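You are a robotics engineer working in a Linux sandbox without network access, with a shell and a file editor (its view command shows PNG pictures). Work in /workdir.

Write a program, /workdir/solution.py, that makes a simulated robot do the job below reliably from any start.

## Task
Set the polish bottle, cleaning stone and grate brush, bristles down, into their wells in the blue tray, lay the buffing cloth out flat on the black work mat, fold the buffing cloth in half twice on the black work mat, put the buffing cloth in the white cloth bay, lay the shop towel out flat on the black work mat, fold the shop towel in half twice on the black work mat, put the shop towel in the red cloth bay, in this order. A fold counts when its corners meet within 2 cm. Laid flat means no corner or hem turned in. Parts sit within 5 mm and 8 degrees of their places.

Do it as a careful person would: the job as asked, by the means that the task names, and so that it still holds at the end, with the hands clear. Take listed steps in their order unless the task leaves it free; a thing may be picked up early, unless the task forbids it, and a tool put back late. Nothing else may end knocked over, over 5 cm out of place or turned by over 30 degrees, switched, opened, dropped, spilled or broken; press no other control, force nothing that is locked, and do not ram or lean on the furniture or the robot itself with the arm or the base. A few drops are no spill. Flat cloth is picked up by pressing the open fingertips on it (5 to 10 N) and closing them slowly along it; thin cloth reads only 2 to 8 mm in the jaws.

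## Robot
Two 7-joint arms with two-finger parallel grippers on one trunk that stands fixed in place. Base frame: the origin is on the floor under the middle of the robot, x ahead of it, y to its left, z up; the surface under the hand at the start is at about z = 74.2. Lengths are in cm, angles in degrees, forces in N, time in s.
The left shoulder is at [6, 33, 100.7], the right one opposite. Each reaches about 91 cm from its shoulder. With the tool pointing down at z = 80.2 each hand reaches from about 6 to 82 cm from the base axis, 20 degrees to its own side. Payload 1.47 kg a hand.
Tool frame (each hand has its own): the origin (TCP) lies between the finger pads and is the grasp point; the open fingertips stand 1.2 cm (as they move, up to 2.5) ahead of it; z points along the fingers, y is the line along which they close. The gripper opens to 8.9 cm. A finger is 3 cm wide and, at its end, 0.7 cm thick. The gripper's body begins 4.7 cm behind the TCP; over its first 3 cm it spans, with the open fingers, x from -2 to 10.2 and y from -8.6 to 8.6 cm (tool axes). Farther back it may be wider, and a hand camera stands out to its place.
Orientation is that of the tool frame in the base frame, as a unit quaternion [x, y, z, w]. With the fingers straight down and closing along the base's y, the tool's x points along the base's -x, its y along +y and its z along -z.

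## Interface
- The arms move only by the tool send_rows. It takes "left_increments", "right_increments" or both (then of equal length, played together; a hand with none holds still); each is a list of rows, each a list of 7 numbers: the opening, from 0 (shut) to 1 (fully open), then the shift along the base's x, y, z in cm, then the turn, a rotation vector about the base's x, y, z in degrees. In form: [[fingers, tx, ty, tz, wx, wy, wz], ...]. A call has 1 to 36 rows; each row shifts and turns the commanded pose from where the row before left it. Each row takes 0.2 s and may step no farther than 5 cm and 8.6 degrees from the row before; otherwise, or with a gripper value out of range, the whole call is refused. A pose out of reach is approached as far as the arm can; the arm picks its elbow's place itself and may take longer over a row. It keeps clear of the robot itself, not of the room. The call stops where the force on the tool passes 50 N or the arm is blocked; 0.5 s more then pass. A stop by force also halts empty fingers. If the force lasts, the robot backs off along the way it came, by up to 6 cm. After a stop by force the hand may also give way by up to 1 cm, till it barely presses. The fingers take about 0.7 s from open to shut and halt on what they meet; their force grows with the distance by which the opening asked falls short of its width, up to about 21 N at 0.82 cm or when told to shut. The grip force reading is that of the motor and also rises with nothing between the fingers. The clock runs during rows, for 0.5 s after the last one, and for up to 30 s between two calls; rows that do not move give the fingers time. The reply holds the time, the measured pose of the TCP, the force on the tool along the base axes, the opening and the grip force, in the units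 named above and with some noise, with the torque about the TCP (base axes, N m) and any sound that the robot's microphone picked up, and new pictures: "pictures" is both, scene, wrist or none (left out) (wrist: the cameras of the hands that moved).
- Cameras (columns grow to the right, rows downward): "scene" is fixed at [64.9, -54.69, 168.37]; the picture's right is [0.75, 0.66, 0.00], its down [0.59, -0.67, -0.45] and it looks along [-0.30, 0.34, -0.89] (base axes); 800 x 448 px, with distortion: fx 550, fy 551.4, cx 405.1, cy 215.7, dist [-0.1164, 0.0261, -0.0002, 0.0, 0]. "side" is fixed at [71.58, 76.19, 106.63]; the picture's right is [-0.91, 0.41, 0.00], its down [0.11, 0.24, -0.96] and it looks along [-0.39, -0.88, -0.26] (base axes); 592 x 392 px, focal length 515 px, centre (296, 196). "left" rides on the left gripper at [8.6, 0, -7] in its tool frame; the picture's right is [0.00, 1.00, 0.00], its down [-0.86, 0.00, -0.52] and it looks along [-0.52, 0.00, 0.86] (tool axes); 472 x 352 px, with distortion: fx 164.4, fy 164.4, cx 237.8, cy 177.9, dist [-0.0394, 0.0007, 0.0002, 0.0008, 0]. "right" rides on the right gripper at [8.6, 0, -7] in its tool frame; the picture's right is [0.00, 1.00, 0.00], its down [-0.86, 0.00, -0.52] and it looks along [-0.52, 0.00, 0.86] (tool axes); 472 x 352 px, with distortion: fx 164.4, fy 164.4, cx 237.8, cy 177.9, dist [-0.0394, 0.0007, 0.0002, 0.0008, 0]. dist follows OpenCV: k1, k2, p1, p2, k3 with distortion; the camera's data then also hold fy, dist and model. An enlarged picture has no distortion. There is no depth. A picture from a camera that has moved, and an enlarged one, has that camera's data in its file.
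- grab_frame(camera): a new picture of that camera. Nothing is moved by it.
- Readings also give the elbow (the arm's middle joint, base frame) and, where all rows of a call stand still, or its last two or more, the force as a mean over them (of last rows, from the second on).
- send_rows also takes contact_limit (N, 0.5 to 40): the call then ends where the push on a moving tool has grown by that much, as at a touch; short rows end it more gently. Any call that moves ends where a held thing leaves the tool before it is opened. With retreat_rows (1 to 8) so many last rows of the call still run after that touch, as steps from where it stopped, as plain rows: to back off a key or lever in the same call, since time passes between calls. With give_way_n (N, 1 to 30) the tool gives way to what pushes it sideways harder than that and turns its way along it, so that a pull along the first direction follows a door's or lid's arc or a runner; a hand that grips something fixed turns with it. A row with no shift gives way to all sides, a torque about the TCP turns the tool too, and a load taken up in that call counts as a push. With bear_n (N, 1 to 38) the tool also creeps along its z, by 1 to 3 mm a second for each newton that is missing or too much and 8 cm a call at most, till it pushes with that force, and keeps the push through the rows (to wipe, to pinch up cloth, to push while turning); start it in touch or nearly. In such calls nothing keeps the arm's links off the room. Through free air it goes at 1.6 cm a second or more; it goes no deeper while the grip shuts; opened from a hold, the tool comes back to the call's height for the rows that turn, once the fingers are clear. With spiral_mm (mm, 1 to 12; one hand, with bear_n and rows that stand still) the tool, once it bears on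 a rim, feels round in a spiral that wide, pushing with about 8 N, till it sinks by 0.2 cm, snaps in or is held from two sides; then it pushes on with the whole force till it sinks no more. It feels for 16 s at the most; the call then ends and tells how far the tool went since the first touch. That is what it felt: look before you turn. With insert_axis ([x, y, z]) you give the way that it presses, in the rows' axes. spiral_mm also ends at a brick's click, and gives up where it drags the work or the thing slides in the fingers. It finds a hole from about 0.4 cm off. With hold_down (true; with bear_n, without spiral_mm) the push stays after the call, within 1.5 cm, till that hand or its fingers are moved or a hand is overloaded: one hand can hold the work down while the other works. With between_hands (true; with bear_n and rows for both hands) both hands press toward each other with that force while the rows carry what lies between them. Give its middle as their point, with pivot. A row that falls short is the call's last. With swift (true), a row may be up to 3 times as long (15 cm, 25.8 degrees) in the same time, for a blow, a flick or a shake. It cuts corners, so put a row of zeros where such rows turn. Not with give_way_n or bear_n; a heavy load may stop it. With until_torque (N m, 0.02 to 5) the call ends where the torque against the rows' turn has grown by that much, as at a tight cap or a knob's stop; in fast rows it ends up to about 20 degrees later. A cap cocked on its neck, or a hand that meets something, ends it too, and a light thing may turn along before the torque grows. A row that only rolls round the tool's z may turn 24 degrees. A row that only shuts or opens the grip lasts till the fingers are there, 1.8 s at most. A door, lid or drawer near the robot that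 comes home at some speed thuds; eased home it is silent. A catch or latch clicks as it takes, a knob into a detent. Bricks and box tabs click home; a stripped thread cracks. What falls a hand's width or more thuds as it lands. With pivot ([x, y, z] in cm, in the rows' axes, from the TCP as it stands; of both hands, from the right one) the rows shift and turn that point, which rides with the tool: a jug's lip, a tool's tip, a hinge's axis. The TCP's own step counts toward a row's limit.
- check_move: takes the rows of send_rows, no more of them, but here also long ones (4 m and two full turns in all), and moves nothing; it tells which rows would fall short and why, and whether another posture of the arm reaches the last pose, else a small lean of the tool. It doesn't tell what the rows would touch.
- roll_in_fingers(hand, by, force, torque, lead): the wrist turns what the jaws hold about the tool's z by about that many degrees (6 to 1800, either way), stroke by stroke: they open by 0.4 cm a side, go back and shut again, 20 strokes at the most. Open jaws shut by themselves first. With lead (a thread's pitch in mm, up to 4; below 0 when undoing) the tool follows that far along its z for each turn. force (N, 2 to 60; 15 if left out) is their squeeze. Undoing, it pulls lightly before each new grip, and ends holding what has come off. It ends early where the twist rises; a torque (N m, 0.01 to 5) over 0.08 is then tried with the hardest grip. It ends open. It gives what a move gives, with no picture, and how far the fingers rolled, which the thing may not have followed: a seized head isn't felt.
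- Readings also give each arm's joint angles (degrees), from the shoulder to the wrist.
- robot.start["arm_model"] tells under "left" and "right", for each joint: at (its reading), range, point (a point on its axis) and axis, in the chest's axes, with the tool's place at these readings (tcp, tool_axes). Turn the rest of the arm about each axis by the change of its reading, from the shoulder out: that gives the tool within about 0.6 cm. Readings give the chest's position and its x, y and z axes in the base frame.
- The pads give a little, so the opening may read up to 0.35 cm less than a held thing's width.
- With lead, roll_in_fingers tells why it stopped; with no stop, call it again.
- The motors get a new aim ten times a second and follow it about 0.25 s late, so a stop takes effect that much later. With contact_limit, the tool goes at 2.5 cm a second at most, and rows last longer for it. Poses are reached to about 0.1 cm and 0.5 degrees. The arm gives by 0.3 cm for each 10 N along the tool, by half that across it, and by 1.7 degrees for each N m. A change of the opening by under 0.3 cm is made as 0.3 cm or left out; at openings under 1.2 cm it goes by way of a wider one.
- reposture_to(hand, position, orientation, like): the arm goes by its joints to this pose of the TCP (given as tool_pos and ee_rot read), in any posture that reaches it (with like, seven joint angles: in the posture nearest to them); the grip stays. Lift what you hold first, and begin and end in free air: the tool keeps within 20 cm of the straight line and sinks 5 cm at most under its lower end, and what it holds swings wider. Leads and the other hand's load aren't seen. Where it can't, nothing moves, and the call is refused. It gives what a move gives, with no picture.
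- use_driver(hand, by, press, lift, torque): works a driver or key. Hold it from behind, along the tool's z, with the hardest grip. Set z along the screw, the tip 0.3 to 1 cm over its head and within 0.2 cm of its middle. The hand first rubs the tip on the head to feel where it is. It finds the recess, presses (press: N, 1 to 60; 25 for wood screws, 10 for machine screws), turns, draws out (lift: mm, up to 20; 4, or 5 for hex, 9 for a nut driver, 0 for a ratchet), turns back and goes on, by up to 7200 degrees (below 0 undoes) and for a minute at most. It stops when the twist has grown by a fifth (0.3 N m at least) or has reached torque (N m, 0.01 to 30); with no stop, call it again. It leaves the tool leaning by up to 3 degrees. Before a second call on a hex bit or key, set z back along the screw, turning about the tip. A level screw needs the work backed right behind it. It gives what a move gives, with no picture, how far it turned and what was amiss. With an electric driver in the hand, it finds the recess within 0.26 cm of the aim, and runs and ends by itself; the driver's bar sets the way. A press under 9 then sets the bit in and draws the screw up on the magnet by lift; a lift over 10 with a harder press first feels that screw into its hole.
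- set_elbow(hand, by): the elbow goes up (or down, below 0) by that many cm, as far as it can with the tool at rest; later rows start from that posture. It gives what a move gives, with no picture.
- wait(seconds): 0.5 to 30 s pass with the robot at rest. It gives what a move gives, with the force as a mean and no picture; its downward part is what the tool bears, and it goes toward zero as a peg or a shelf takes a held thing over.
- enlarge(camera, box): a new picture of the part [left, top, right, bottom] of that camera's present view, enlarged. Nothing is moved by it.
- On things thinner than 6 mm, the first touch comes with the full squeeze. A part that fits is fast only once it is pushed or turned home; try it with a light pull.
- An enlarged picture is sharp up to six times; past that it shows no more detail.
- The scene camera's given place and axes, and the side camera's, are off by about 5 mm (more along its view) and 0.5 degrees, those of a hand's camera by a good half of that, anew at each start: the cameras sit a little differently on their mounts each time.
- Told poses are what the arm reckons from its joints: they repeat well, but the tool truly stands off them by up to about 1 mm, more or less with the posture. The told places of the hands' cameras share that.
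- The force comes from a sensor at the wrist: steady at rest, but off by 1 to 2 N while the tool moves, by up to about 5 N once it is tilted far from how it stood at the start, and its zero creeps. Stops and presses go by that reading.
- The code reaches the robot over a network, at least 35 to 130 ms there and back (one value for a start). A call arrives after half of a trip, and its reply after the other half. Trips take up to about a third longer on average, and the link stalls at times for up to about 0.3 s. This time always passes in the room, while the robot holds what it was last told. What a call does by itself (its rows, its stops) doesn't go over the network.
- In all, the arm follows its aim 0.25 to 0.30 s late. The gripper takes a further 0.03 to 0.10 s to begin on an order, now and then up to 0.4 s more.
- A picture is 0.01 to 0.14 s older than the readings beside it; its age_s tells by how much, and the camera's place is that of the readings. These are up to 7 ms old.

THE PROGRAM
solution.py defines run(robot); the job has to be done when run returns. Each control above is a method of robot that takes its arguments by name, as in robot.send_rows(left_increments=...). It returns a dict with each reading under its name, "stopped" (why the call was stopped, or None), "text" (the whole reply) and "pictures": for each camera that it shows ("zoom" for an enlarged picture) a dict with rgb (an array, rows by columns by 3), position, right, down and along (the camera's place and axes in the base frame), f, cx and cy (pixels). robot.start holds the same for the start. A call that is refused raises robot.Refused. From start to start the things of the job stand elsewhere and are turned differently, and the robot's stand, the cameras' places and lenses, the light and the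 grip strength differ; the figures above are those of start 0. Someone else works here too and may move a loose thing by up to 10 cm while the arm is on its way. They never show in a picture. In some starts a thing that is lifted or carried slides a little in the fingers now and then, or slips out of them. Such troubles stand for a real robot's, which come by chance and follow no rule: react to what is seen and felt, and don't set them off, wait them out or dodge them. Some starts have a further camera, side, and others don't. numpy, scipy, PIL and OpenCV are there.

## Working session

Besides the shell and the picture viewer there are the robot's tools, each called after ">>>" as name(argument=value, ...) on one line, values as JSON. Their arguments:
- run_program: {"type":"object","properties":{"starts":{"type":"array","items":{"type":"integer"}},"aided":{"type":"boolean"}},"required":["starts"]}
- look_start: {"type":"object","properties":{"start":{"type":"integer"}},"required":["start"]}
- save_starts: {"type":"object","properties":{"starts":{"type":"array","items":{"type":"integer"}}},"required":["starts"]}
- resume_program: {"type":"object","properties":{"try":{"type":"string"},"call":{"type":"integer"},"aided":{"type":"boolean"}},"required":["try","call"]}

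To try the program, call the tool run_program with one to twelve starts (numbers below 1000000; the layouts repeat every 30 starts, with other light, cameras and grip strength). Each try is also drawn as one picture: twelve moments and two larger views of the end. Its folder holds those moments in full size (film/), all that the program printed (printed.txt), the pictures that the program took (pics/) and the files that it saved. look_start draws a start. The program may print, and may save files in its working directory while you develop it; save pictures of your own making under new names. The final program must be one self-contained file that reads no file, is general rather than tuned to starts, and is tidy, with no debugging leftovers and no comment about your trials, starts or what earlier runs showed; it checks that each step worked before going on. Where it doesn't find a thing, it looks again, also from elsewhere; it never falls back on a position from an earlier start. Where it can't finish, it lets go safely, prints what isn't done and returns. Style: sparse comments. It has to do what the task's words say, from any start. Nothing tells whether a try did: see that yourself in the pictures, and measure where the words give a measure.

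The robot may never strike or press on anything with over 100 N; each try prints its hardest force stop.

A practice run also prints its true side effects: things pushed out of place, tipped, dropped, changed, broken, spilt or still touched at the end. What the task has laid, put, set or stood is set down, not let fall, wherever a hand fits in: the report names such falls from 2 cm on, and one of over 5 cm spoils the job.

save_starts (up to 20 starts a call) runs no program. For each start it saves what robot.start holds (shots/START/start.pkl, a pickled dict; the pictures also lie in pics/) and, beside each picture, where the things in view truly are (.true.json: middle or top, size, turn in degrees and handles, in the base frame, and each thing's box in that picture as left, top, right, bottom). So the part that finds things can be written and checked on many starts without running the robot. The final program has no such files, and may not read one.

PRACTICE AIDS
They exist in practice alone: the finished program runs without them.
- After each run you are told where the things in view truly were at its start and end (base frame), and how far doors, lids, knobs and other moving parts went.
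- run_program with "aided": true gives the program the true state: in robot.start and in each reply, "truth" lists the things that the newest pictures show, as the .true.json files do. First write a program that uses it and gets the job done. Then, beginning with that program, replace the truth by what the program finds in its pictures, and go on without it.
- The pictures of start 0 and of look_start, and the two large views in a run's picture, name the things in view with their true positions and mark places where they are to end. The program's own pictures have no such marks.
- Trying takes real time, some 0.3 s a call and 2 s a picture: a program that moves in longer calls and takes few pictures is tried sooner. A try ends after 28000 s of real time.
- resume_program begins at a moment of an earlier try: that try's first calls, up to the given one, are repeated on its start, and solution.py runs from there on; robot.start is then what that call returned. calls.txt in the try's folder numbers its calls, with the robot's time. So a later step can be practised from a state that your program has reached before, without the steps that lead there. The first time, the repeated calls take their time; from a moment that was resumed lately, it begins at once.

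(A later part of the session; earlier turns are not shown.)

```bash
cd /workdir; wc -l src/*.py; ls dev | tr '\n' ' '; cat src/p0_head.py src/p9_run.py
```

```text
   44 src/p0_head.py
  270 src/p1_vision.py
   46 src/p2_things.py
  151 src/p3_body.py
  335 src/p4_parts.py
  114 src/p5_sheets.py
  492 src/p6_cloth.py
   20 src/p9_run.py
 1472 total
a1.py a2.py a3.py by.py c0.py ch.py cl.py cm.py cr.py cu.py cu2.py dbg.py e1.py e10.py e11.py e12.py e13.py e14.py e15.py e16.py e17.py e18.py e19.py e2.py e20.py e21.py e22.py e23.py e24.py e25.py e26.py e27.py e28.py e29.py e3.py e4.py e5.py e6.py e7.py e8.py e9.py ey.py geo.py last.sh le.py le2.py lg.sh lib0.py lib1.py mk.sh mock.py mont.py ms.sh mt.py mv.sh ol.py ov.py p5_097.py p5_103.py p6_092.py p6_096.py p6_097.py p6_098.py p6_099.py p6_101.py p6_103.py p6_hang.py p6_old.py pin.sh pk.py pv.py q.sh r1.py r2.py r2.sh r3.py r4.py r5.py r6.py r7.py r8.py res.sh rf.py rr.sh rs.sh show.sh sl.sh sp.py states.py summ.py summ2.py sv.py t1.py t2.py t3.py t4.py t5.py t6.py t7.py tb.py thing.py tw.py vt.py wv.py wv2.py x1.py x2.py x3.py x4.py x5.py x6.py x7.py x8.py x9.py y1.py y2.py y3.py y4.py y5.py y6.py y7.py y8.py y9.py z1.py z2.py z3.py z4.py zm.sh zs.sh zz.sh """Packs the grill care kit: three parts into their wells, two cloths folded twice into their bays."""
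from collections import Counter

import cv2
import numpy as np
from scipy.spatial.transform import Rotation

HANDS = ('left', 'right')
TABLE, MAT, STRIP, WELL_FLOOR, TRAY_TOP = 74.0, 74.2, 76.35, 74.4, 77.0
UP = np.array([0., 0., 1.])


class Trouble(Exception):
    """A step could not be done."""


def vec(*v):
    return np.hstack(v).astype(float)


def norm(v):
    return float(np.linalg.norm(v))


def unit(v):
    return np.asarray(v, float) / max(norm(v), 1e-9)


def bearing(v):
    return float(np.degrees(np.arctan2(v[1], v[0])))


def toward(angle):
    return vec(np.cos(np.radians(angle)), np.sin(np.radians(angle)))


def turn(*rotvec):
    return Rotation.from_rotvec(vec(*rotvec), degrees=True).as_matrix()


def wrap(angle, period=360):
    return (angle + period / 2) % period - period / 2




# ---------------------------------------------------------------- the job

def run(robot):
    folder, to_do = Folder(robot), list(PARTS + CLOTHS)
    try:
        views = folder.survey()
        for part in PARTS:
            folder.stow(part, views)
            to_do.remove(part)
        folder.park('right')
        folder.calibrate_left()
        for cloth in CLOTHS:
            if not folder.pack(cloth):
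                print(f'Not done: the {cloth.name} is at its bay, but does not lie in it as a neat packet.')
            to_do.remove(cloth)
    except Trouble as trouble:
        print(f'Stopped: {trouble}. Not done: {", ".join(thing.name for thing in to_do)}.')
    folder.back_off()
```

```bash
cd /workdir; cat src/p6_cloth.py
```

```text
# ---------------------------------------------------------------- handling cloth

INSET = 1.7
# Paths of the hands: distance along the way, height, lean.
TRAIL = ((-12, 101.5, 0), (5.6, 84, 10), (9.6, 79.3, 28), (10.2, 77.1, 35))
FLIP = ((20.8, 83.5, 0), (15.9, 86.5, 0), (9.9, 85, 5), (6, 80.5, 12), (2.3, 78.3, 12))
LIFT_OFF = ((1.5, 81.4, 20), (5, 85.9, 5), (9, 88.9, 0), (10, 93.4, 0), (10, 104, 0))
SLIDE_IN = ((4, 99, 30), (11.5, 95, 30), (10.5, 91, 30), (4, 86.5, 30), (-.5, 82.5, 30), (-6.2, 77.8, 30))
SCOOP_FROM_HEM = 4.6
# A packet's layers, from the top: how far their corners follow a stroke, and how high they stand.
FOLLOW, RISE = np.array([[.75], [.5], [.25], [0]]), vec(1.4, 1.1, .3, 0)
TUNE = dict(bear=6, bite=1.7)


class Grip:
    """A pinch at a cloth's edge: the inner finger rests on the cloth, the outer one sweeps the edge toward it."""

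    def __init__(self, edge, out, yaw, layers=1, bite=BITE - .1):
        self.edge, self.out, self.yaw, self.layers, self.bite = edge, out, yaw, layers, bite
        self.widths = np.linspace(bite + 1.3, .7, 10)

    def pose(self, width, lean, inward, height, finger):
        """The station that has the tip of the inner (1) or outer (-1) finger so far inward of the edge, and so high."""
        _, across, along = tool_axes(self.yaw, -self.out * lean).T
        tip = vec(self.edge - self.out * inward, MAT + height)
        place = tip - along * finger_reach(width) + finger * across * np.sign(across[:2] @ self.out) * width / 2
        return dict(to=place, yaw=self.yaw, lean=-self.out * lean, width=width)

    def station(self, width, above=0):
        """The hand leans just enough for the outer finger to reach the mat beside the cloth."""
        drop, steepest = (.11, 2.5) if self.layers == 1 else (.19, 6)
        return self.pose(width, min(np.degrees(drop / (width + .7)), steepest), self.bite, drop - .1 + above, 1)

    def under(self, inward, width, above=0):
        return self.pose(width, 35, inward, .45 + above, -1)

    def sweep(self):
        stations = [self.station(width) for width in self.widths]
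        return [dict(rows=3)] + [dict(by=(b['to'] - a['to']) * (1, 1, 0), lean=b['lean'], width=b['width']) for a, b in zip(stations, stations[1:])]


class Folder(Bench):
    def __init__(self, robot):
        super().__init__(robot)
        self.cloth = self.last_seen = self.flat = None

    def work_spot(self):
        """Where the middle of a spread cloth is best: on the mat, in easy reach, and away from the bottle."""
        x, y = self.mat.place[:2]
        spot = vec(np.clip(47, x - 1, x + 1.6), y + 2.2)
        return spot - (.6, 0) if spare_reach('left', vec(spot - (0, CLOTH / 2), MAT)) < 3 else spot

    def see(self, views, around):
        low = np.maximum(around - 26, self.mat.place[:2] - (23, 50))
        high = np.minimum(around + 26, self.mat.place[:2] + (40, 59))
        return find_sheet(self.cloth, views, Grid(low, high, .15), MAT + .1)

    def look_over(self, around, height):
        x, y = np.clip(around[0], 40, 56), around[1]
        if y > self.mat.place[1] + 12:
            self.make_way('left')
            goals = {'left': (vec(x, y, height + 8), 270)}
        elif y < self.mat.place[1] - 20:
            goals = {'right': (vec(max(around[0], 34), y + 6, height), -270)}
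        else:
            y = max(y, self.mat.place[1] - 8)
            goals = {'left': (vec(x, y + 12, height), 270), 'right': (vec(x, y - 12, height), -90)}
        self.fly(goals, 92 if len(goals) == 1 else 90)
        return [self.look(hand) for hand in goals]

    def inspect(self):
        """The cloth's whole outline, sought first where it was last known to be."""
        mat = self.mat.place[:2]
        for around in (self.last_seen, mat + (0, 34), mat, mat + (14, 36), mat + (0, 18), mat - (0, 15)):
            views = []
            for height in (94, 97, 100):
                views = views + self.look_over(around, height)
                sheet = self.see(views, around)
                if not sheet:
                    break
                around = self.last_seen = sheet.centre
                if sheet.is_whole:
                    return sheet
        raise Trouble(f'the {self.cloth.name} is not to be found')

    def close_ups(self, corners):
        """For each hand, an enlarged picture from straight above of a corner, given with its ways out."""
        spots, goals = {h: corner - 2 * ways.sum(0) for h, (corner, ways) in corners.items()}, {}
        for h, spot in spots.items():
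            yaw = 270 if h == 'left' else -90 if spot[1] > self.tray.place[1] + 9 else -270
            goals[h] = vec(np.clip(spot[0], 32, 62), spot[1] + 8.6 * toward(yaw)[1], 92), yaw
        self.fly(goals, 90)
        views = {}
        for h, spot in spots.items():
            pixel = np.clip(self.look(h).project(vec(spot, MAT + 1))[0], (62, 46), (410, 306))
            box = [int(v) for v in vec(pixel - (62, 46), pixel + (62, 46))]
            views[h] = View(self.call_camera('enlarge', h, box=box), self.mounts[h])
            HOOK(self, 'close', h, *corners[h])
        return views

    def lower_corner(self, sheet, k):
        """Where a near corner of the bottom layer is: as on the flat cloth, unless that has been moved."""
        return self.flat.corners[k] if norm(self.flat.corners[k] - sheet.corners[k]) < 3 else sheet.corners[k]

    def aim(self, sheet, grips_on, play=1.5):
        """Hovers over the grips that grips_on names for an outline, and returns them as seen from there."""
        grips = grips_on(sheet)
        if len(grips) > 1 and norm(grips['left'].edge - grips['right'].edge) < 18:
            raise Trouble('there is no room for both hands on the cloth')
        self.fly({h: (vec(g.station(4)['to'][:2], 86), g.yaw) for h, g in grips.items()}, 86)
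        closer = self.see(sheet.views + [self.look(h) for h in grips], sheet.centre)
        if not closer or max(norm(grips[h].edge - g.edge) for h, g in grips_on(closer).items()) > play:
            raise Trouble('the cloth is not where it was')
        return grips_on(closer)

    def pinch(self, grips, force=6):
        self.move({h: [g.station(g.widths[0], above) for above in (4, .8)] for h, g in grips.items()})
        self.move({h: [dict(g.station(g.widths[0], .25), rows=2), dict(rows=1)] for h, g in grips.items()})
        self.move({h: g.sweep() for h, g in grips.items()}, bear_n=force, may_empty=True)
        self.move({h: [dict(by=-(.04 + .03 * force) * self.axes(h)[:, 2], rows=2)] for h in grips}, may_empty=True)
        self.shut(list(grips))

    def shut(self, hands):
        """Shuts the jaws hard: on soft cloth they may halt early, and then need a new run at it."""
        loose = hands
        for again in range(4):
            if again:
                self.move({h: [dict(width=self.opening(h) + .4)] for h in loose}, may_empty=True)
            self.move({h: [dict(width=0)] for h in loose}, may_empty=True)
            loose = [h for h in loose if self.now[h + '_gripper_force'] < 11]
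            if not loose:
                break

    def check_pinch(self, hands):
        if any(self.opening(h) < .08 or self.width[h] > 0 for h in hands):
            raise Trouble('the cloth is not in the fingers')

    def corner_grip(self, sheet, side, end, yaw):
        """The grip on that side of the outline, at its first (0) or second (1) corner."""
        out = sheet.outs[side]
        place = sheet.corners[(side + end) % 4] + leftward(out) * INSET * (1 - 2 * end)
        return Grip(sheet.edge(place, out), out, yaw + wrap(bearing(out) + 90 - yaw, 180))

    def far_grips(self, sheet):
        return {'right': self.corner_grip(sheet, 1, 0, -90), 'left': self.corner_grip(sheet, 1, 1, 270)}

    def tighten(self, most):
        """Draws the hem between the hands straight, and returns half their distance."""
        along = unit(self.place('left') - self.place('right'))
        self.move({h: [dict(by=SIDE[h] * along * most / 2, rows=int(most / .25))] for h in HANDS}, contact_limit=2)
        pull = (self.force('right') - self.force('left')) @ along / 2
        self.move({h: [dict(by=-SIDE[h] * along * np.clip((pull - .5) * .04, 0, .3), rows=2)] for h in HANDS})
        self.check_pinch(HANDS)
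        return norm(self.place('left') - self.place('right')) / 2

    def carry_hem(self, half, stations, **options):
        """Moves the hem between the hands through stations of its middle, its outward bearing, and a lean along that."""
        paths = {h: [] for h in HANDS}
        for middle, angle, lean in stations:
            for h, yaw in zip(HANDS, (270, -90)):
                place = middle + vec(leftward(toward(angle)), 0) * SIDE[h] * half
                paths[h].append(dict(to=place, yaw=yaw + angle, lean=toward(angle) * lean + reaching_lean(h, place) * (place[2] > 85)))
        self.move(paths, **options)
        self.check_pinch(HANDS)

    def press(self, strokes, shift=None, layers=1, lean=(0, 0), **options):
        """Shut fingers come down on the cloth along their stations, press on it, and draw it along."""
        paths = {}
        for h, (way, yaw) in strokes.items():
            axes = tool_axes(yaw, lean)
            tip = axes[:, 2] * finger_reach(0) - UP * (np.abs(axes[2, :2]) @ (1.5, .7))
            paths[h] = [dict(to=vec(xy, MAT - .1 + .1 * layers + up) - tip, yaw=yaw, lean=lean, width=0, rows=2) for xy, up in way]
        self.move({h: [dict(path[0], z=80)] + path for h, path in paths.items()}, may_empty=True)
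        self.move({h: [dict(rows=2)] + ([dict(by=vec(shift[h], 0), rows=int(2 * norm(shift[h])) + 1)] if shift else []) for h in strokes},
                  bear_n=3, may_empty=True, **options)

    def press_drag(self, strokes, *how):
        self.press(strokes, *how)
        self.move({h: [dict(by=.6 * UP, rows=2), dict(z=80)] for h in strokes}, may_empty=True)

    def slip_off(self, hands):
        self.move({h: [dict(width=1.8, rows=2), dict(by=-3 * self.axes(h)[:, 2], rows=2), dict(z=82, lean=(0, 0))] for h in hands}, may_empty=True)

    def shortfall(self, sheet):
        return -spare_reach('right', self.far_grips(sheet)['right'].station(4)['to'])

    def fetch(self, sheet):
        """Draws the far hem toward the right hand's reach with a left fingertip on a corner; it must not cross the mat's edge."""
        self.make_way('left')
        need, (x, y) = self.shortfall(sheet) + 1.5, self.mat.place[:2]
        left_lags = bearing(sheet.outs[1]) < -12 and sheet.tips[NEAR_LEFT][0] > max(34, x - 15)
        k, side = (NEAR_LEFT, 2) if left_lags else (NEAR_RIGHT, 0)
        spot = sheet.tips[k] - vec(1.1, 1.7) @ sheet.ways_out(k)
        nearest = max(29, x - (20 if spot[1] > y + 18.3 else 16))
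        shift = vec(max(nearest - spot[0], sheet.sides[side] - CLOTH - min(need / .6, 10)), min(y + 19 - sheet.rim[:, 1].min(), 0))
        if shift[0] > -3:
            spot = sheet.corners[FAR_RIGHT] - 2.2 * (sheet.outs[0] + sheet.outs[1])
            aside = np.clip(sheet.corners[FAR_RIGHT][1] - y - 17.5, 0, need / .75)
            shift = -vec(np.clip((need - aside * .75) / .6, 0, max(sheet.sides[0] - 21, 1)), aside)
        self.fly({'left': (vec(spot, 86), 270)}, 86)
        self.press_drag({'left': ([(spot, 0)], 270)}, {'left': shift})
        self.last_seen = sheet.centre + shift / 2

    def spread(self, sheet):
        """Lifts the cloth by its far corners till it hangs free, and lays it out trailing."""
        self.pinch(self.aim(sheet, self.far_grips))
        self.check_pinch(HANDS)
        self.move({h: [dict(by=vec(-sheet.outs[1], 3))] for h in HANDS}, step=2)
        half = self.tighten(3)
        spot = self.last_seen = self.work_spot() - (0, self.cloth.drift)
        middle, angle = (self.place('left') + self.place('right')) / 2, bearing(self.place('left') - self.place('right')) - 90
        self.carry_hem(half, [(vec(max(middle[0] - 10, 36), middle[1] - 2, 104), angle, 0), (vec(max(spot[0] - 17, 27.5), spot[1], 104), 0, 0)], step=3)
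        self.carry_hem(half, [(vec(spot + (x, 0), z), 0, lean) for x, z, lean in TRAIL], step=2)
        self.slip_off(HANDS)

    def iron(self, sheet):
        """Presses out the arch that the pinch leaves along the far hem, and takes up the slack at the near corners."""
        out = sheet.outs[1]
        for marks in ((.065, .66), (.34, .935)):
            edges = [sheet.edge(sheet.corners[FAR_RIGHT] + leftward(out) * mark * sheet.sides[1], out) for mark in marks]
            self.press_drag({h: ([(edge - out * inward, up) for inward, up in ((.7, 1.6), (1.2, .7), (1.5, .15))], yaw + bearing(out))
                             for h, yaw, edge in zip(('right', 'left'), (-90, 270), edges)})
        spots = {h: sheet.corners[k] - 2 * (sheet.outs[k] + sheet.outs[k - 1]) for h, k in (('right', NEAR_RIGHT), ('left', NEAR_LEFT))}
        self.press_drag({h: ([(spots[h], .15)], self.yaw(h)) for h in HANDS}, {h: -1.6 * out + .4 * SIDE[h] * leftward(out) for h in HANDS})

    def crimp(self, sheet):
        """Leaves a slight ridge by the near right corner, so that this layer will later rise in the pinch with the one above."""
        grip = self.corner_grip(sheet, 0, 0, 0)
        over, wide, narrow = (grip.pose(width, 0, BITE, height, 1) for width, height in ((2.8, .8), (2.8, .1), (1.2, .1)))
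        self.fly({'right': (wide['to'] + 5 * UP, grip.yaw)}, 86)
        if self.cloth.bite < BITE:
            self.pinch({'right': Grip(grip.edge, grip.out, grip.yaw, 1, 1.7)})
        else:
            self.go('right', over, dict(wide, rows=3))
            self.go('right', dict(rows=3), dict(by=(narrow['to'] - wide['to']) * (1, 1, 0), width=1.2, rows=5), bear_n=6, may_empty=True)
        self.go('right', dict(by=vec(grip.out * .4, 1.5), width=1.8, rows=2), dict(z=84, lean=(0, 0)), may_empty=True)

    def smooth_off(self, ahead, strokes):
        """Lets a turned-over edge go, strokes it open with the trailing fingers by these lengths, and presses it down to these heights."""
        paths = {}
        for h, (length, height) in strokes.items():
            low = MAT + finger_reach(2.4) + height
            paths[h] = [dict(by=vec(ahead * .8, 0), width=2.4, rows=2),
                        dict(by=vec(ahead * (length - 2.2), 0), z=low + 1, lean=self.lean(h) - ahead * (self.lean(h) @ ahead), rows=3),
                        dict(by=vec(ahead * 1.2, 0), z=low + .4, rows=3), dict(by=vec(ahead * .2, 0), z=low, rows=3), dict(rows=2),
                        dict(by=vec(ahead * .3, 1), rows=2), dict(z=82)]
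        self.move(paths, may_empty=True)

    def first_fold(self, sheet):
        """Far corners onto near corners."""
        self.flat = sheet
        self.crimp(sheet)
        self.pinch(self.aim(sheet, self.far_grips))
        self.check_pinch(HANDS)
        self.move({h: [dict(by=vec(-sheet.outs[1] * 1.5, 3))] for h in HANDS}, step=2)
        half = self.tighten(1.5)
        out = sheet.outs[3]
        goal = sheet.corners[[NEAR_LEFT, NEAR_RIGHT]].mean(0) - out * .3
        self.last_seen = goal - out * CLOTH / 4
        self.carry_hem(half, [(vec(goal - out * s, z), bearing(-out) + 1.4, lean) for s, z, lean in FLIP], step=2)
        self.smooth_off(out, {h: (3.5, .15) for h in HANDS})

    def true_up(self, sheet):
        """Draws the upper layer back, with two fingertips near the crease, if it stands well out over the lower one."""
        corners = {'right': NEAR_RIGHT, 'left': NEAR_LEFT}
        misses = {h: sheet.corners[k] - self.lower_corner(sheet, k) for h, k in corners.items()}
        if max(map(norm, misses.values())) < 1.9:
            return False
        spots = {h: sheet.corners[k] - vec(9.5, 3.5) @ sheet.ways_out(k) for h, k in corners.items()}
        self.fly({h: (vec(spot, 84), 90 + 180 * SIDE[h]) for h, spot in spots.items()}, 86)
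        self.press_drag({h: ([(spot, 1), (spot, .3)], 90 + 180 * SIDE[h]) for h, spot in spots.items()},
                        {h: -.8 * miss + (0, .2) for h, miss in misses.items()}, 2)
        return True

    def second_fold(self, sheet, bite):
        """Right end onto left end. The hands lean apart, to have room so close together."""
        start, goal = (self.lower_corner(sheet, k) for k in (NEAR_RIGHT, NEAR_LEFT))
        out, far = sheet.outs[0], leftward(sheet.outs[0])
        bites, leans = {'left': BITE, 'right': bite}, {'left': -14, 'right': 12}
        self.pinch(self.aim(sheet, lambda s: {'right': Grip(s.edge(start + far * INSET, out), out, bearing(far), 2, bite)}), TUNE['bear'])
        HOOK(self, 'right')
        inset = (self.place('right')[:2] - start) @ far
        if not (.17 if self.cloth.bite < BITE else .25) < self.opening('right') < .7:
            raise Trouble('the two layers are not both in the fingers')
        self.go('right', dict(by=vec(-far * .65, 0), z=77.3, lean=far * 15, rows=3))
        place = sheet.corners[FAR_RIGHT] - far * 1.8
        self.pinch(self.aim(sheet, lambda s: {'left': Grip(s.edge(place, out), out, bearing(far) + 180, 2, BITE)}, 4), TUNE['bear'])
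        HOOK(self, 'left')
        self.check_pinch(HANDS)
        apart = (self.place('left') - self.place('right'))[:2] @ far + .5
        share = np.clip((spare_reach('left', self.place('left')) - 2) / 5, 0, 1)
        back = {h: [dict(to=self.place(h) + .5 * UP, lean=self.lean(h))] for h in HANDS}
        self.move({'left': [dict(by=vec(-out * 1.8 + far * .6 * share, 3), lean=far * leans['left'] * share)],
                   'right': [dict(by=vec(-out * 1.8 + far * .1 * share, 3), lean=far * (15 - 3 * share))]}, step=2)
        if self.shows(self.place('right')[:2] + Grid((-3, 1), (4, 4), .25).xy.reshape(-1, 2) @ (far, out)) > 10:
            self.move(back, step=2, may_empty=True)
            raise Trouble('a layer has stayed on the mat')
        paths, ahead = {}, sheet.outs[2]
        across = -leftward(ahead)
        for h in HANDS:
            line, short = goal + across * (inset + .4 - (BITE - bite) / 2 + apart * (h == 'left')), BITE - bites[h]
            paths[h] = [dict(to=vec(line - ahead * (s + short * (s - CLOTH / 2) / 18), z), yaw=bearing(across) + 180 * (h == 'left'),
                             lean=across * leans[h] - ahead * lean) for s, z, lean in FLIP]
        self.last_seen = sheet.centre + ahead * CLOTH / 4
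        self.move(paths, step=2)
        self.check_pinch(HANDS)
        self.smooth_off(ahead, {'left': (BITE + .5, 1.2), 'right': (bite + .5, .45)})
        self.move({h: [dict(by=vec(-far * leans[h] / 3, 4), lean=(0, 0))] for h in HANDS})
        self.park('left')
        if self.cloth.bite == BITE:
            low = MAT + finger_reach(0) + .8
            self.go('right', *[dict(to=vec(goal + across * INSET - ahead * s, low + up), width=0, rows=rows)
                               for s, up, rows in ((6, 4, 1), (6, .2, 3), (5, 0, 2), (1.5, 0, 6), (.8, .8, 2), (.8, 4, 1))], may_empty=True)

    def shows(self, spots):
        """On how many of these spots of the mat the right hand's camera sees the cloth."""
        view = View(self.call_camera('grab_frame', 'right'), self.mounts['right'])
        uv, seen = view.project(layers((spots, MAT + .1)))
        share = colour(self.cloth.tint, view.sample(uv[None]))[0] * seen
        SEEN(self, 'behind', share.sum(), seen.sum())
        return share.sum()

    def scoop(self, grip):
        """One finger slides under the edge, the other closes on it from above."""
        for depth, width in ((1.5, 4.5), (2.1, 3.5), (1, 4)):
            stages = np.linspace((depth, width), (depth + .3, 1.3), 9)
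            self.go('right', dict(grip.under(*stages[0]), rows=6), dict(rows=1), *[grip.under(*stage) for stage in stages], dict(rows=1), may_empty=True)
            self.go('right', dict(grip.under(depth + .3, .4), width=0), may_empty=True)
            if self.now['right_gripper_force'] < 11:
                self.shut(['right'])
            HOOK(self, 'closed')
            if self.opening('right') < .7:
                break
        self.check_pinch(['right'])

    def lift_packet(self, sheet):
        """Takes the packet by its last crease while the left hand holds it still, and lifts it till it hangs free."""
        out = sheet.outs[0]
        place = sheet.corners[NEAR_LEFT] + leftward(out) * SCOOP_FROM_HEM + out * 13
        grip = self.aim(sheet, lambda s: {'right': Grip(s.edge(place, out), out, bearing(out) - 90 * self.cloth.face * np.sign(self.cloth.bay[0]))})['right']
        self.go('right', grip.under(-1, 4.5, 5), grip.under(-.8, 4.5, .6), dict(grip.under(-.6, 4.5), rows=3))
        pin, yaw = sheet.edge(place, -out) + out * 3.9, bearing(out) + 360
        self.fly({'left': (vec(pin - out * 5, 86), yaw)}, 88)
        self.press({'left': ([(pin, 1.2), (pin, .3)], yaw)}, None, 4, out * 12, hold_down=True)
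        self.go('left', dict(rows=3), bear_n=12, hold_down=True, may_empty=True)
        self.scoop(grip)
        self.go('left', dict(by=.6 * UP, rows=2), dict(by=vec(-out, 3)), dict(by=vec(-out * 14, 12), lean=(0, 0)), may_empty=True)
        HOOK(self, 'scooped')
        self.park('left')
        here = self.place('right')[:2]
        self.go('right', *[dict(to=vec(here - out * back, z), lean=-out * lean) for back, z, lean in LIFT_OFF], step=2)
        self.go('right', dict(yaw=min(self.yaw('right'), -130)))
        self.raise_elbow('right')

    def put_away(self, sheet):
        """Draws the packet in over the bay's outer wall, so that it lies down in one piece."""
        self.refit_tray()
        self.lift_packet(sheet)
        side, yaw = np.sign(self.cloth.bay[0]), bearing(self.tray.axes[:, 0]) - 270
        outward, hem = self.tray.axes[:2, :2].T * side
        bay = self.in_tray(self.cloth.bay)[:2] + self.cloth.face * hem * (6 - SCOOP_FROM_HEM)
        self.go('right', dict(to=vec(max(bay[0], 40), bay[1], 104), yaw=yaw), step=3)
        self.raise_elbow('right', 8)
        HOOK(self, 'over')
        self.last_seen = bay
        tilt = side * toward(np.clip(bearing(bay - SHOULDER['right']), -4, 4))
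        self.go('right', *[dict(to=vec(bay + outward * s, z), lean=tilt * lean) for s, z, lean in SLIDE_IN], step=1.5)
        self.check_pinch(['right'])
        self.go('right', dict(by=vec(-outward * .4, .3), width=2.4, rows=2), dict(by=vec(-outward, 2), rows=3), dict(by=3 * UP), dict(z=92, lean=(0, 0)), may_empty=True)

    def square_up(self, bottom, ways, room, enough):
        """Strokes the packet's upper layers onto its bottom corner, and returns how far apart the four corners then lie."""
        strokes, lead = Grid((-3, -3), (5.1, 4.1), .2).xy.reshape(-1, 2), vec(0, 1)
        for attempt in range(4):
            view = self.close_ups({'right': (bottom, ways)})['right']
            ends = sorted((ways @ (end - bottom) for end in raised_corners(self.cloth, view, bottom, ways)), key=lambda end: end[1])
            if not ends:
                return np.inf
            top = ends[0]
            lead = np.clip(ends[1] - top, (-1, 0), (.7, 3)) if len(ends) > 1 else lead
            corners = np.array([top, top + lead, (top + lead) / 2, (0, 0)])
            shift = min(strokes, key=lambda s: widest_gap(np.c_[corners + FOLLOW * s, RISE]) + .04 * norm(s))
            gap = widest_gap(np.c_[corners, RISE])
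            SEEN(self, 'corners', np.array(ends), bottom, ways, gap, shift)
            spot = bottom + (top - np.where(shift < -.4, 5.5, 2.6)) @ ways
            if gap < enough or gap > 5.5 or norm(shift) < .4 or attempt == 3 or min(room(spot), room(spot + shift @ ways)) < 2:
                return widest_gap(corners)
            yaw = wrist_yaw('right', spot, bearing(ways[0]), 180, -270)
            self.fly({'right': (vec(max(spot[0], 30), spot[1], 90), yaw)}, 90)
            self.press_drag({'right': ([(spot, 1.2), (spot, .3)], yaw)}, {'right': (shift + .15 * unit(shift)) @ ways}, 4, (-15 * (spot[0] < 32), 0))
            self.go('right', dict(to=vec(max(spot[0], 32), spot[1], 90), lean=(0, 0)))
            STEP(self, 'square', None)

    def room_on_mat(self, points):
        return room_within(points, self.mat, 2 * MAT_RIM[0])

    def room_in_bay(self, points):
        return room_within(points, Pose(self.in_tray(self.cloth.bay), self.tray.axes), BAY_SIZE)

    def settle(self, sheet):
        """Strokes the packet's top along its open edge: the layers fan out at the hems as it is laid into the bay."""
        ways = self.tray.axes[:2, 1::-1].T * np.sign(self.cloth.bay[0]) * [[self.cloth.face], [1]]
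        corner = sheet.corners[(sheet.corners @ ways.sum(0)).argmax()]
        self.close_ups({'right': (corner, ways)})
        spot, yaw = corner - vec(5, 4) @ ways, bearing(self.tray.axes[:, 0]) - 270
        self.fly({'right': (vec(max(spot[0], 30), spot[1], 90), yaw)}, 90)
        self.press_drag({'right': ([(spot, 1.2), (spot, .3)], yaw)}, {'right': self.cloth.fan * ways[0]}, 4, (-15 * (spot[0] < 32), 0))
        self.go('right', dict(to=vec(max(spot[0], 32), spot[1], 90), lean=(0, 0)))
        self.close_ups({'right': (corner, ways)})

    def lay_down(self):
        """Lowers whatever cloth the hands hold onto the mat and lets it go."""
        holding = [h for h in HANDS if self.width[h] < .1 and self.opening(h) > .08]
        if holding and min(self.place(h)[2] for h in holding) > 81:
            shift = self.work_spot() - np.mean([self.place(h)[:2] for h in holding], 0)
            if norm(shift) > 20:
                self.move({h: [dict(z=104, lean=(0, 0)), dict(by=vec(shift - (6, 0), 0))] for h in holding}, step=3)
                shift = vec(12, 0)
            self.move({h: [dict(by=vec(shift * .8, 0), z=78.5)] for h in holding}, step=2)
            self.last_seen = self.work_spot()
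        elif holding:
            self.move({h: [dict(z=min(self.place(h)[2], 77.8))] for h in holding}, step=2, may_empty=True)

    def withdraw(self):
        """Opens the hands a little and takes them up and apart, the left one first."""
        def rise(hand):
            here = self.place(hand)
            inward = unit(SHOULDER[hand] - here[:2]) * np.clip(4 - spare_reach(hand, here), 0, 4)
            self.go(hand, dict(width=max(self.width[hand], 1.8), rows=2), dict(by=-2 * self.axes(hand)[:, 2] + vec(inward, 0), rows=2),
                    dict(z=max(here[2], 84)), may_empty=True)
        for step in (self.lay_down, lambda: rise('left'), lambda: self.park('left'), lambda: rise('right')):
            try:
                step()
            except Trouble as trouble:
                print(f'While letting go: {trouble}')

    def lay_flat_or_fold(self, sheet, tries):
        on_mat = self.room_on_mat(sheet.rim) > -.5 and self.shortfall(sheet) < 0
        off_bottle = sheet.corners[NEAR_RIGHT][1] - self.in_tray(BOTTLE.well)[1]
        square = abs(bearing(-sheet.outs[3])) < 3.5 and norm(sheet.centre - self.work_spot()) < 2.2 and off_bottle > 8.9
        in_place = on_mat and (square or tries['spread'] > 1 and off_bottle > 8.6)
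        if in_place and sheet.is_flat() and tries['iron']:
            STEP(self, 'flat', sheet)
            tries['true up'] = tries['fold'] = 0
            self.first_fold(sheet)
        elif in_place and sheet.measures(CLOTH, CLOTH, 3.2) and tries['iron'] < 2:
            tries['iron'] += 1
            self.iron(sheet)
        elif self.shortfall(sheet) > -.7:
            self.fetch(sheet)
        else:
            tries['spread'] += 1
            tries['iron'], self.flat = 0, None
            self.spread(sheet)

    def pack(self, cloth):
        """Takes the cloth into its bay, each step chosen by the outline that the last one left; tells whether it lies well there."""
        self.cloth, self.flat, tries = cloth, None, Counter()
        self.last_seen = self.mat.place[:2] + cloth.bay * (1.4, 0) + (3, 36)
        while tries['step'] < 24 and tries['trouble'] < 6:
            tries['step'] += 1
            try:
                sheet = self.inspect()
                if self.room_in_bay(sheet.centre) > 0:
                    STEP(self, 'square' if tries['settle'] else 'bay', sheet)
                    if tries['settle'] or self.room_in_bay(sheet.rim) < -1.5:
                        return self.room_in_bay(sheet.rim) > -.8 and sheet.measures(CLOTH / 2, CLOTH / 2, 2.5)
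                    tries['settle'] += 1
                    self.settle(sheet)
                elif self.flat and sheet.area < 300:
                    STEP(self, 'fold2', sheet)
                    self.park('left')
                    if cloth.bite == BITE:
                        self.square_up(self.lower_corner(sheet, NEAR_LEFT), sheet.ways_out(NEAR_LEFT), self.room_on_mat, 1.85)
                    else:
                        self.close_ups({'right': (self.lower_corner(sheet, NEAR_LEFT), sheet.ways_out(NEAR_LEFT))})
                    self.put_away(sheet)
                elif self.flat and sheet.measures(CLOTH / 2 + .3, CLOTH + .2, 3):
                    STEP(self, 'fold1', sheet)
                    tries['true up'] += 1
                    if tries['fold'] or tries['true up'] > 2 or not self.true_up(sheet):
                        tries['fold'] += 1
                        self.second_fold(sheet, min(cloth.bite + .6 * (tries['fold'] - 1), BITE))
                else:
                    self.lay_flat_or_fold(sheet, tries)
            except Trouble as trouble:
                print(f'{cloth.name}: {trouble}')
                tries['trouble'] += 1
                self.withdraw()
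        raise Trouble(f'the {cloth.name} is not folded in its bay')
```

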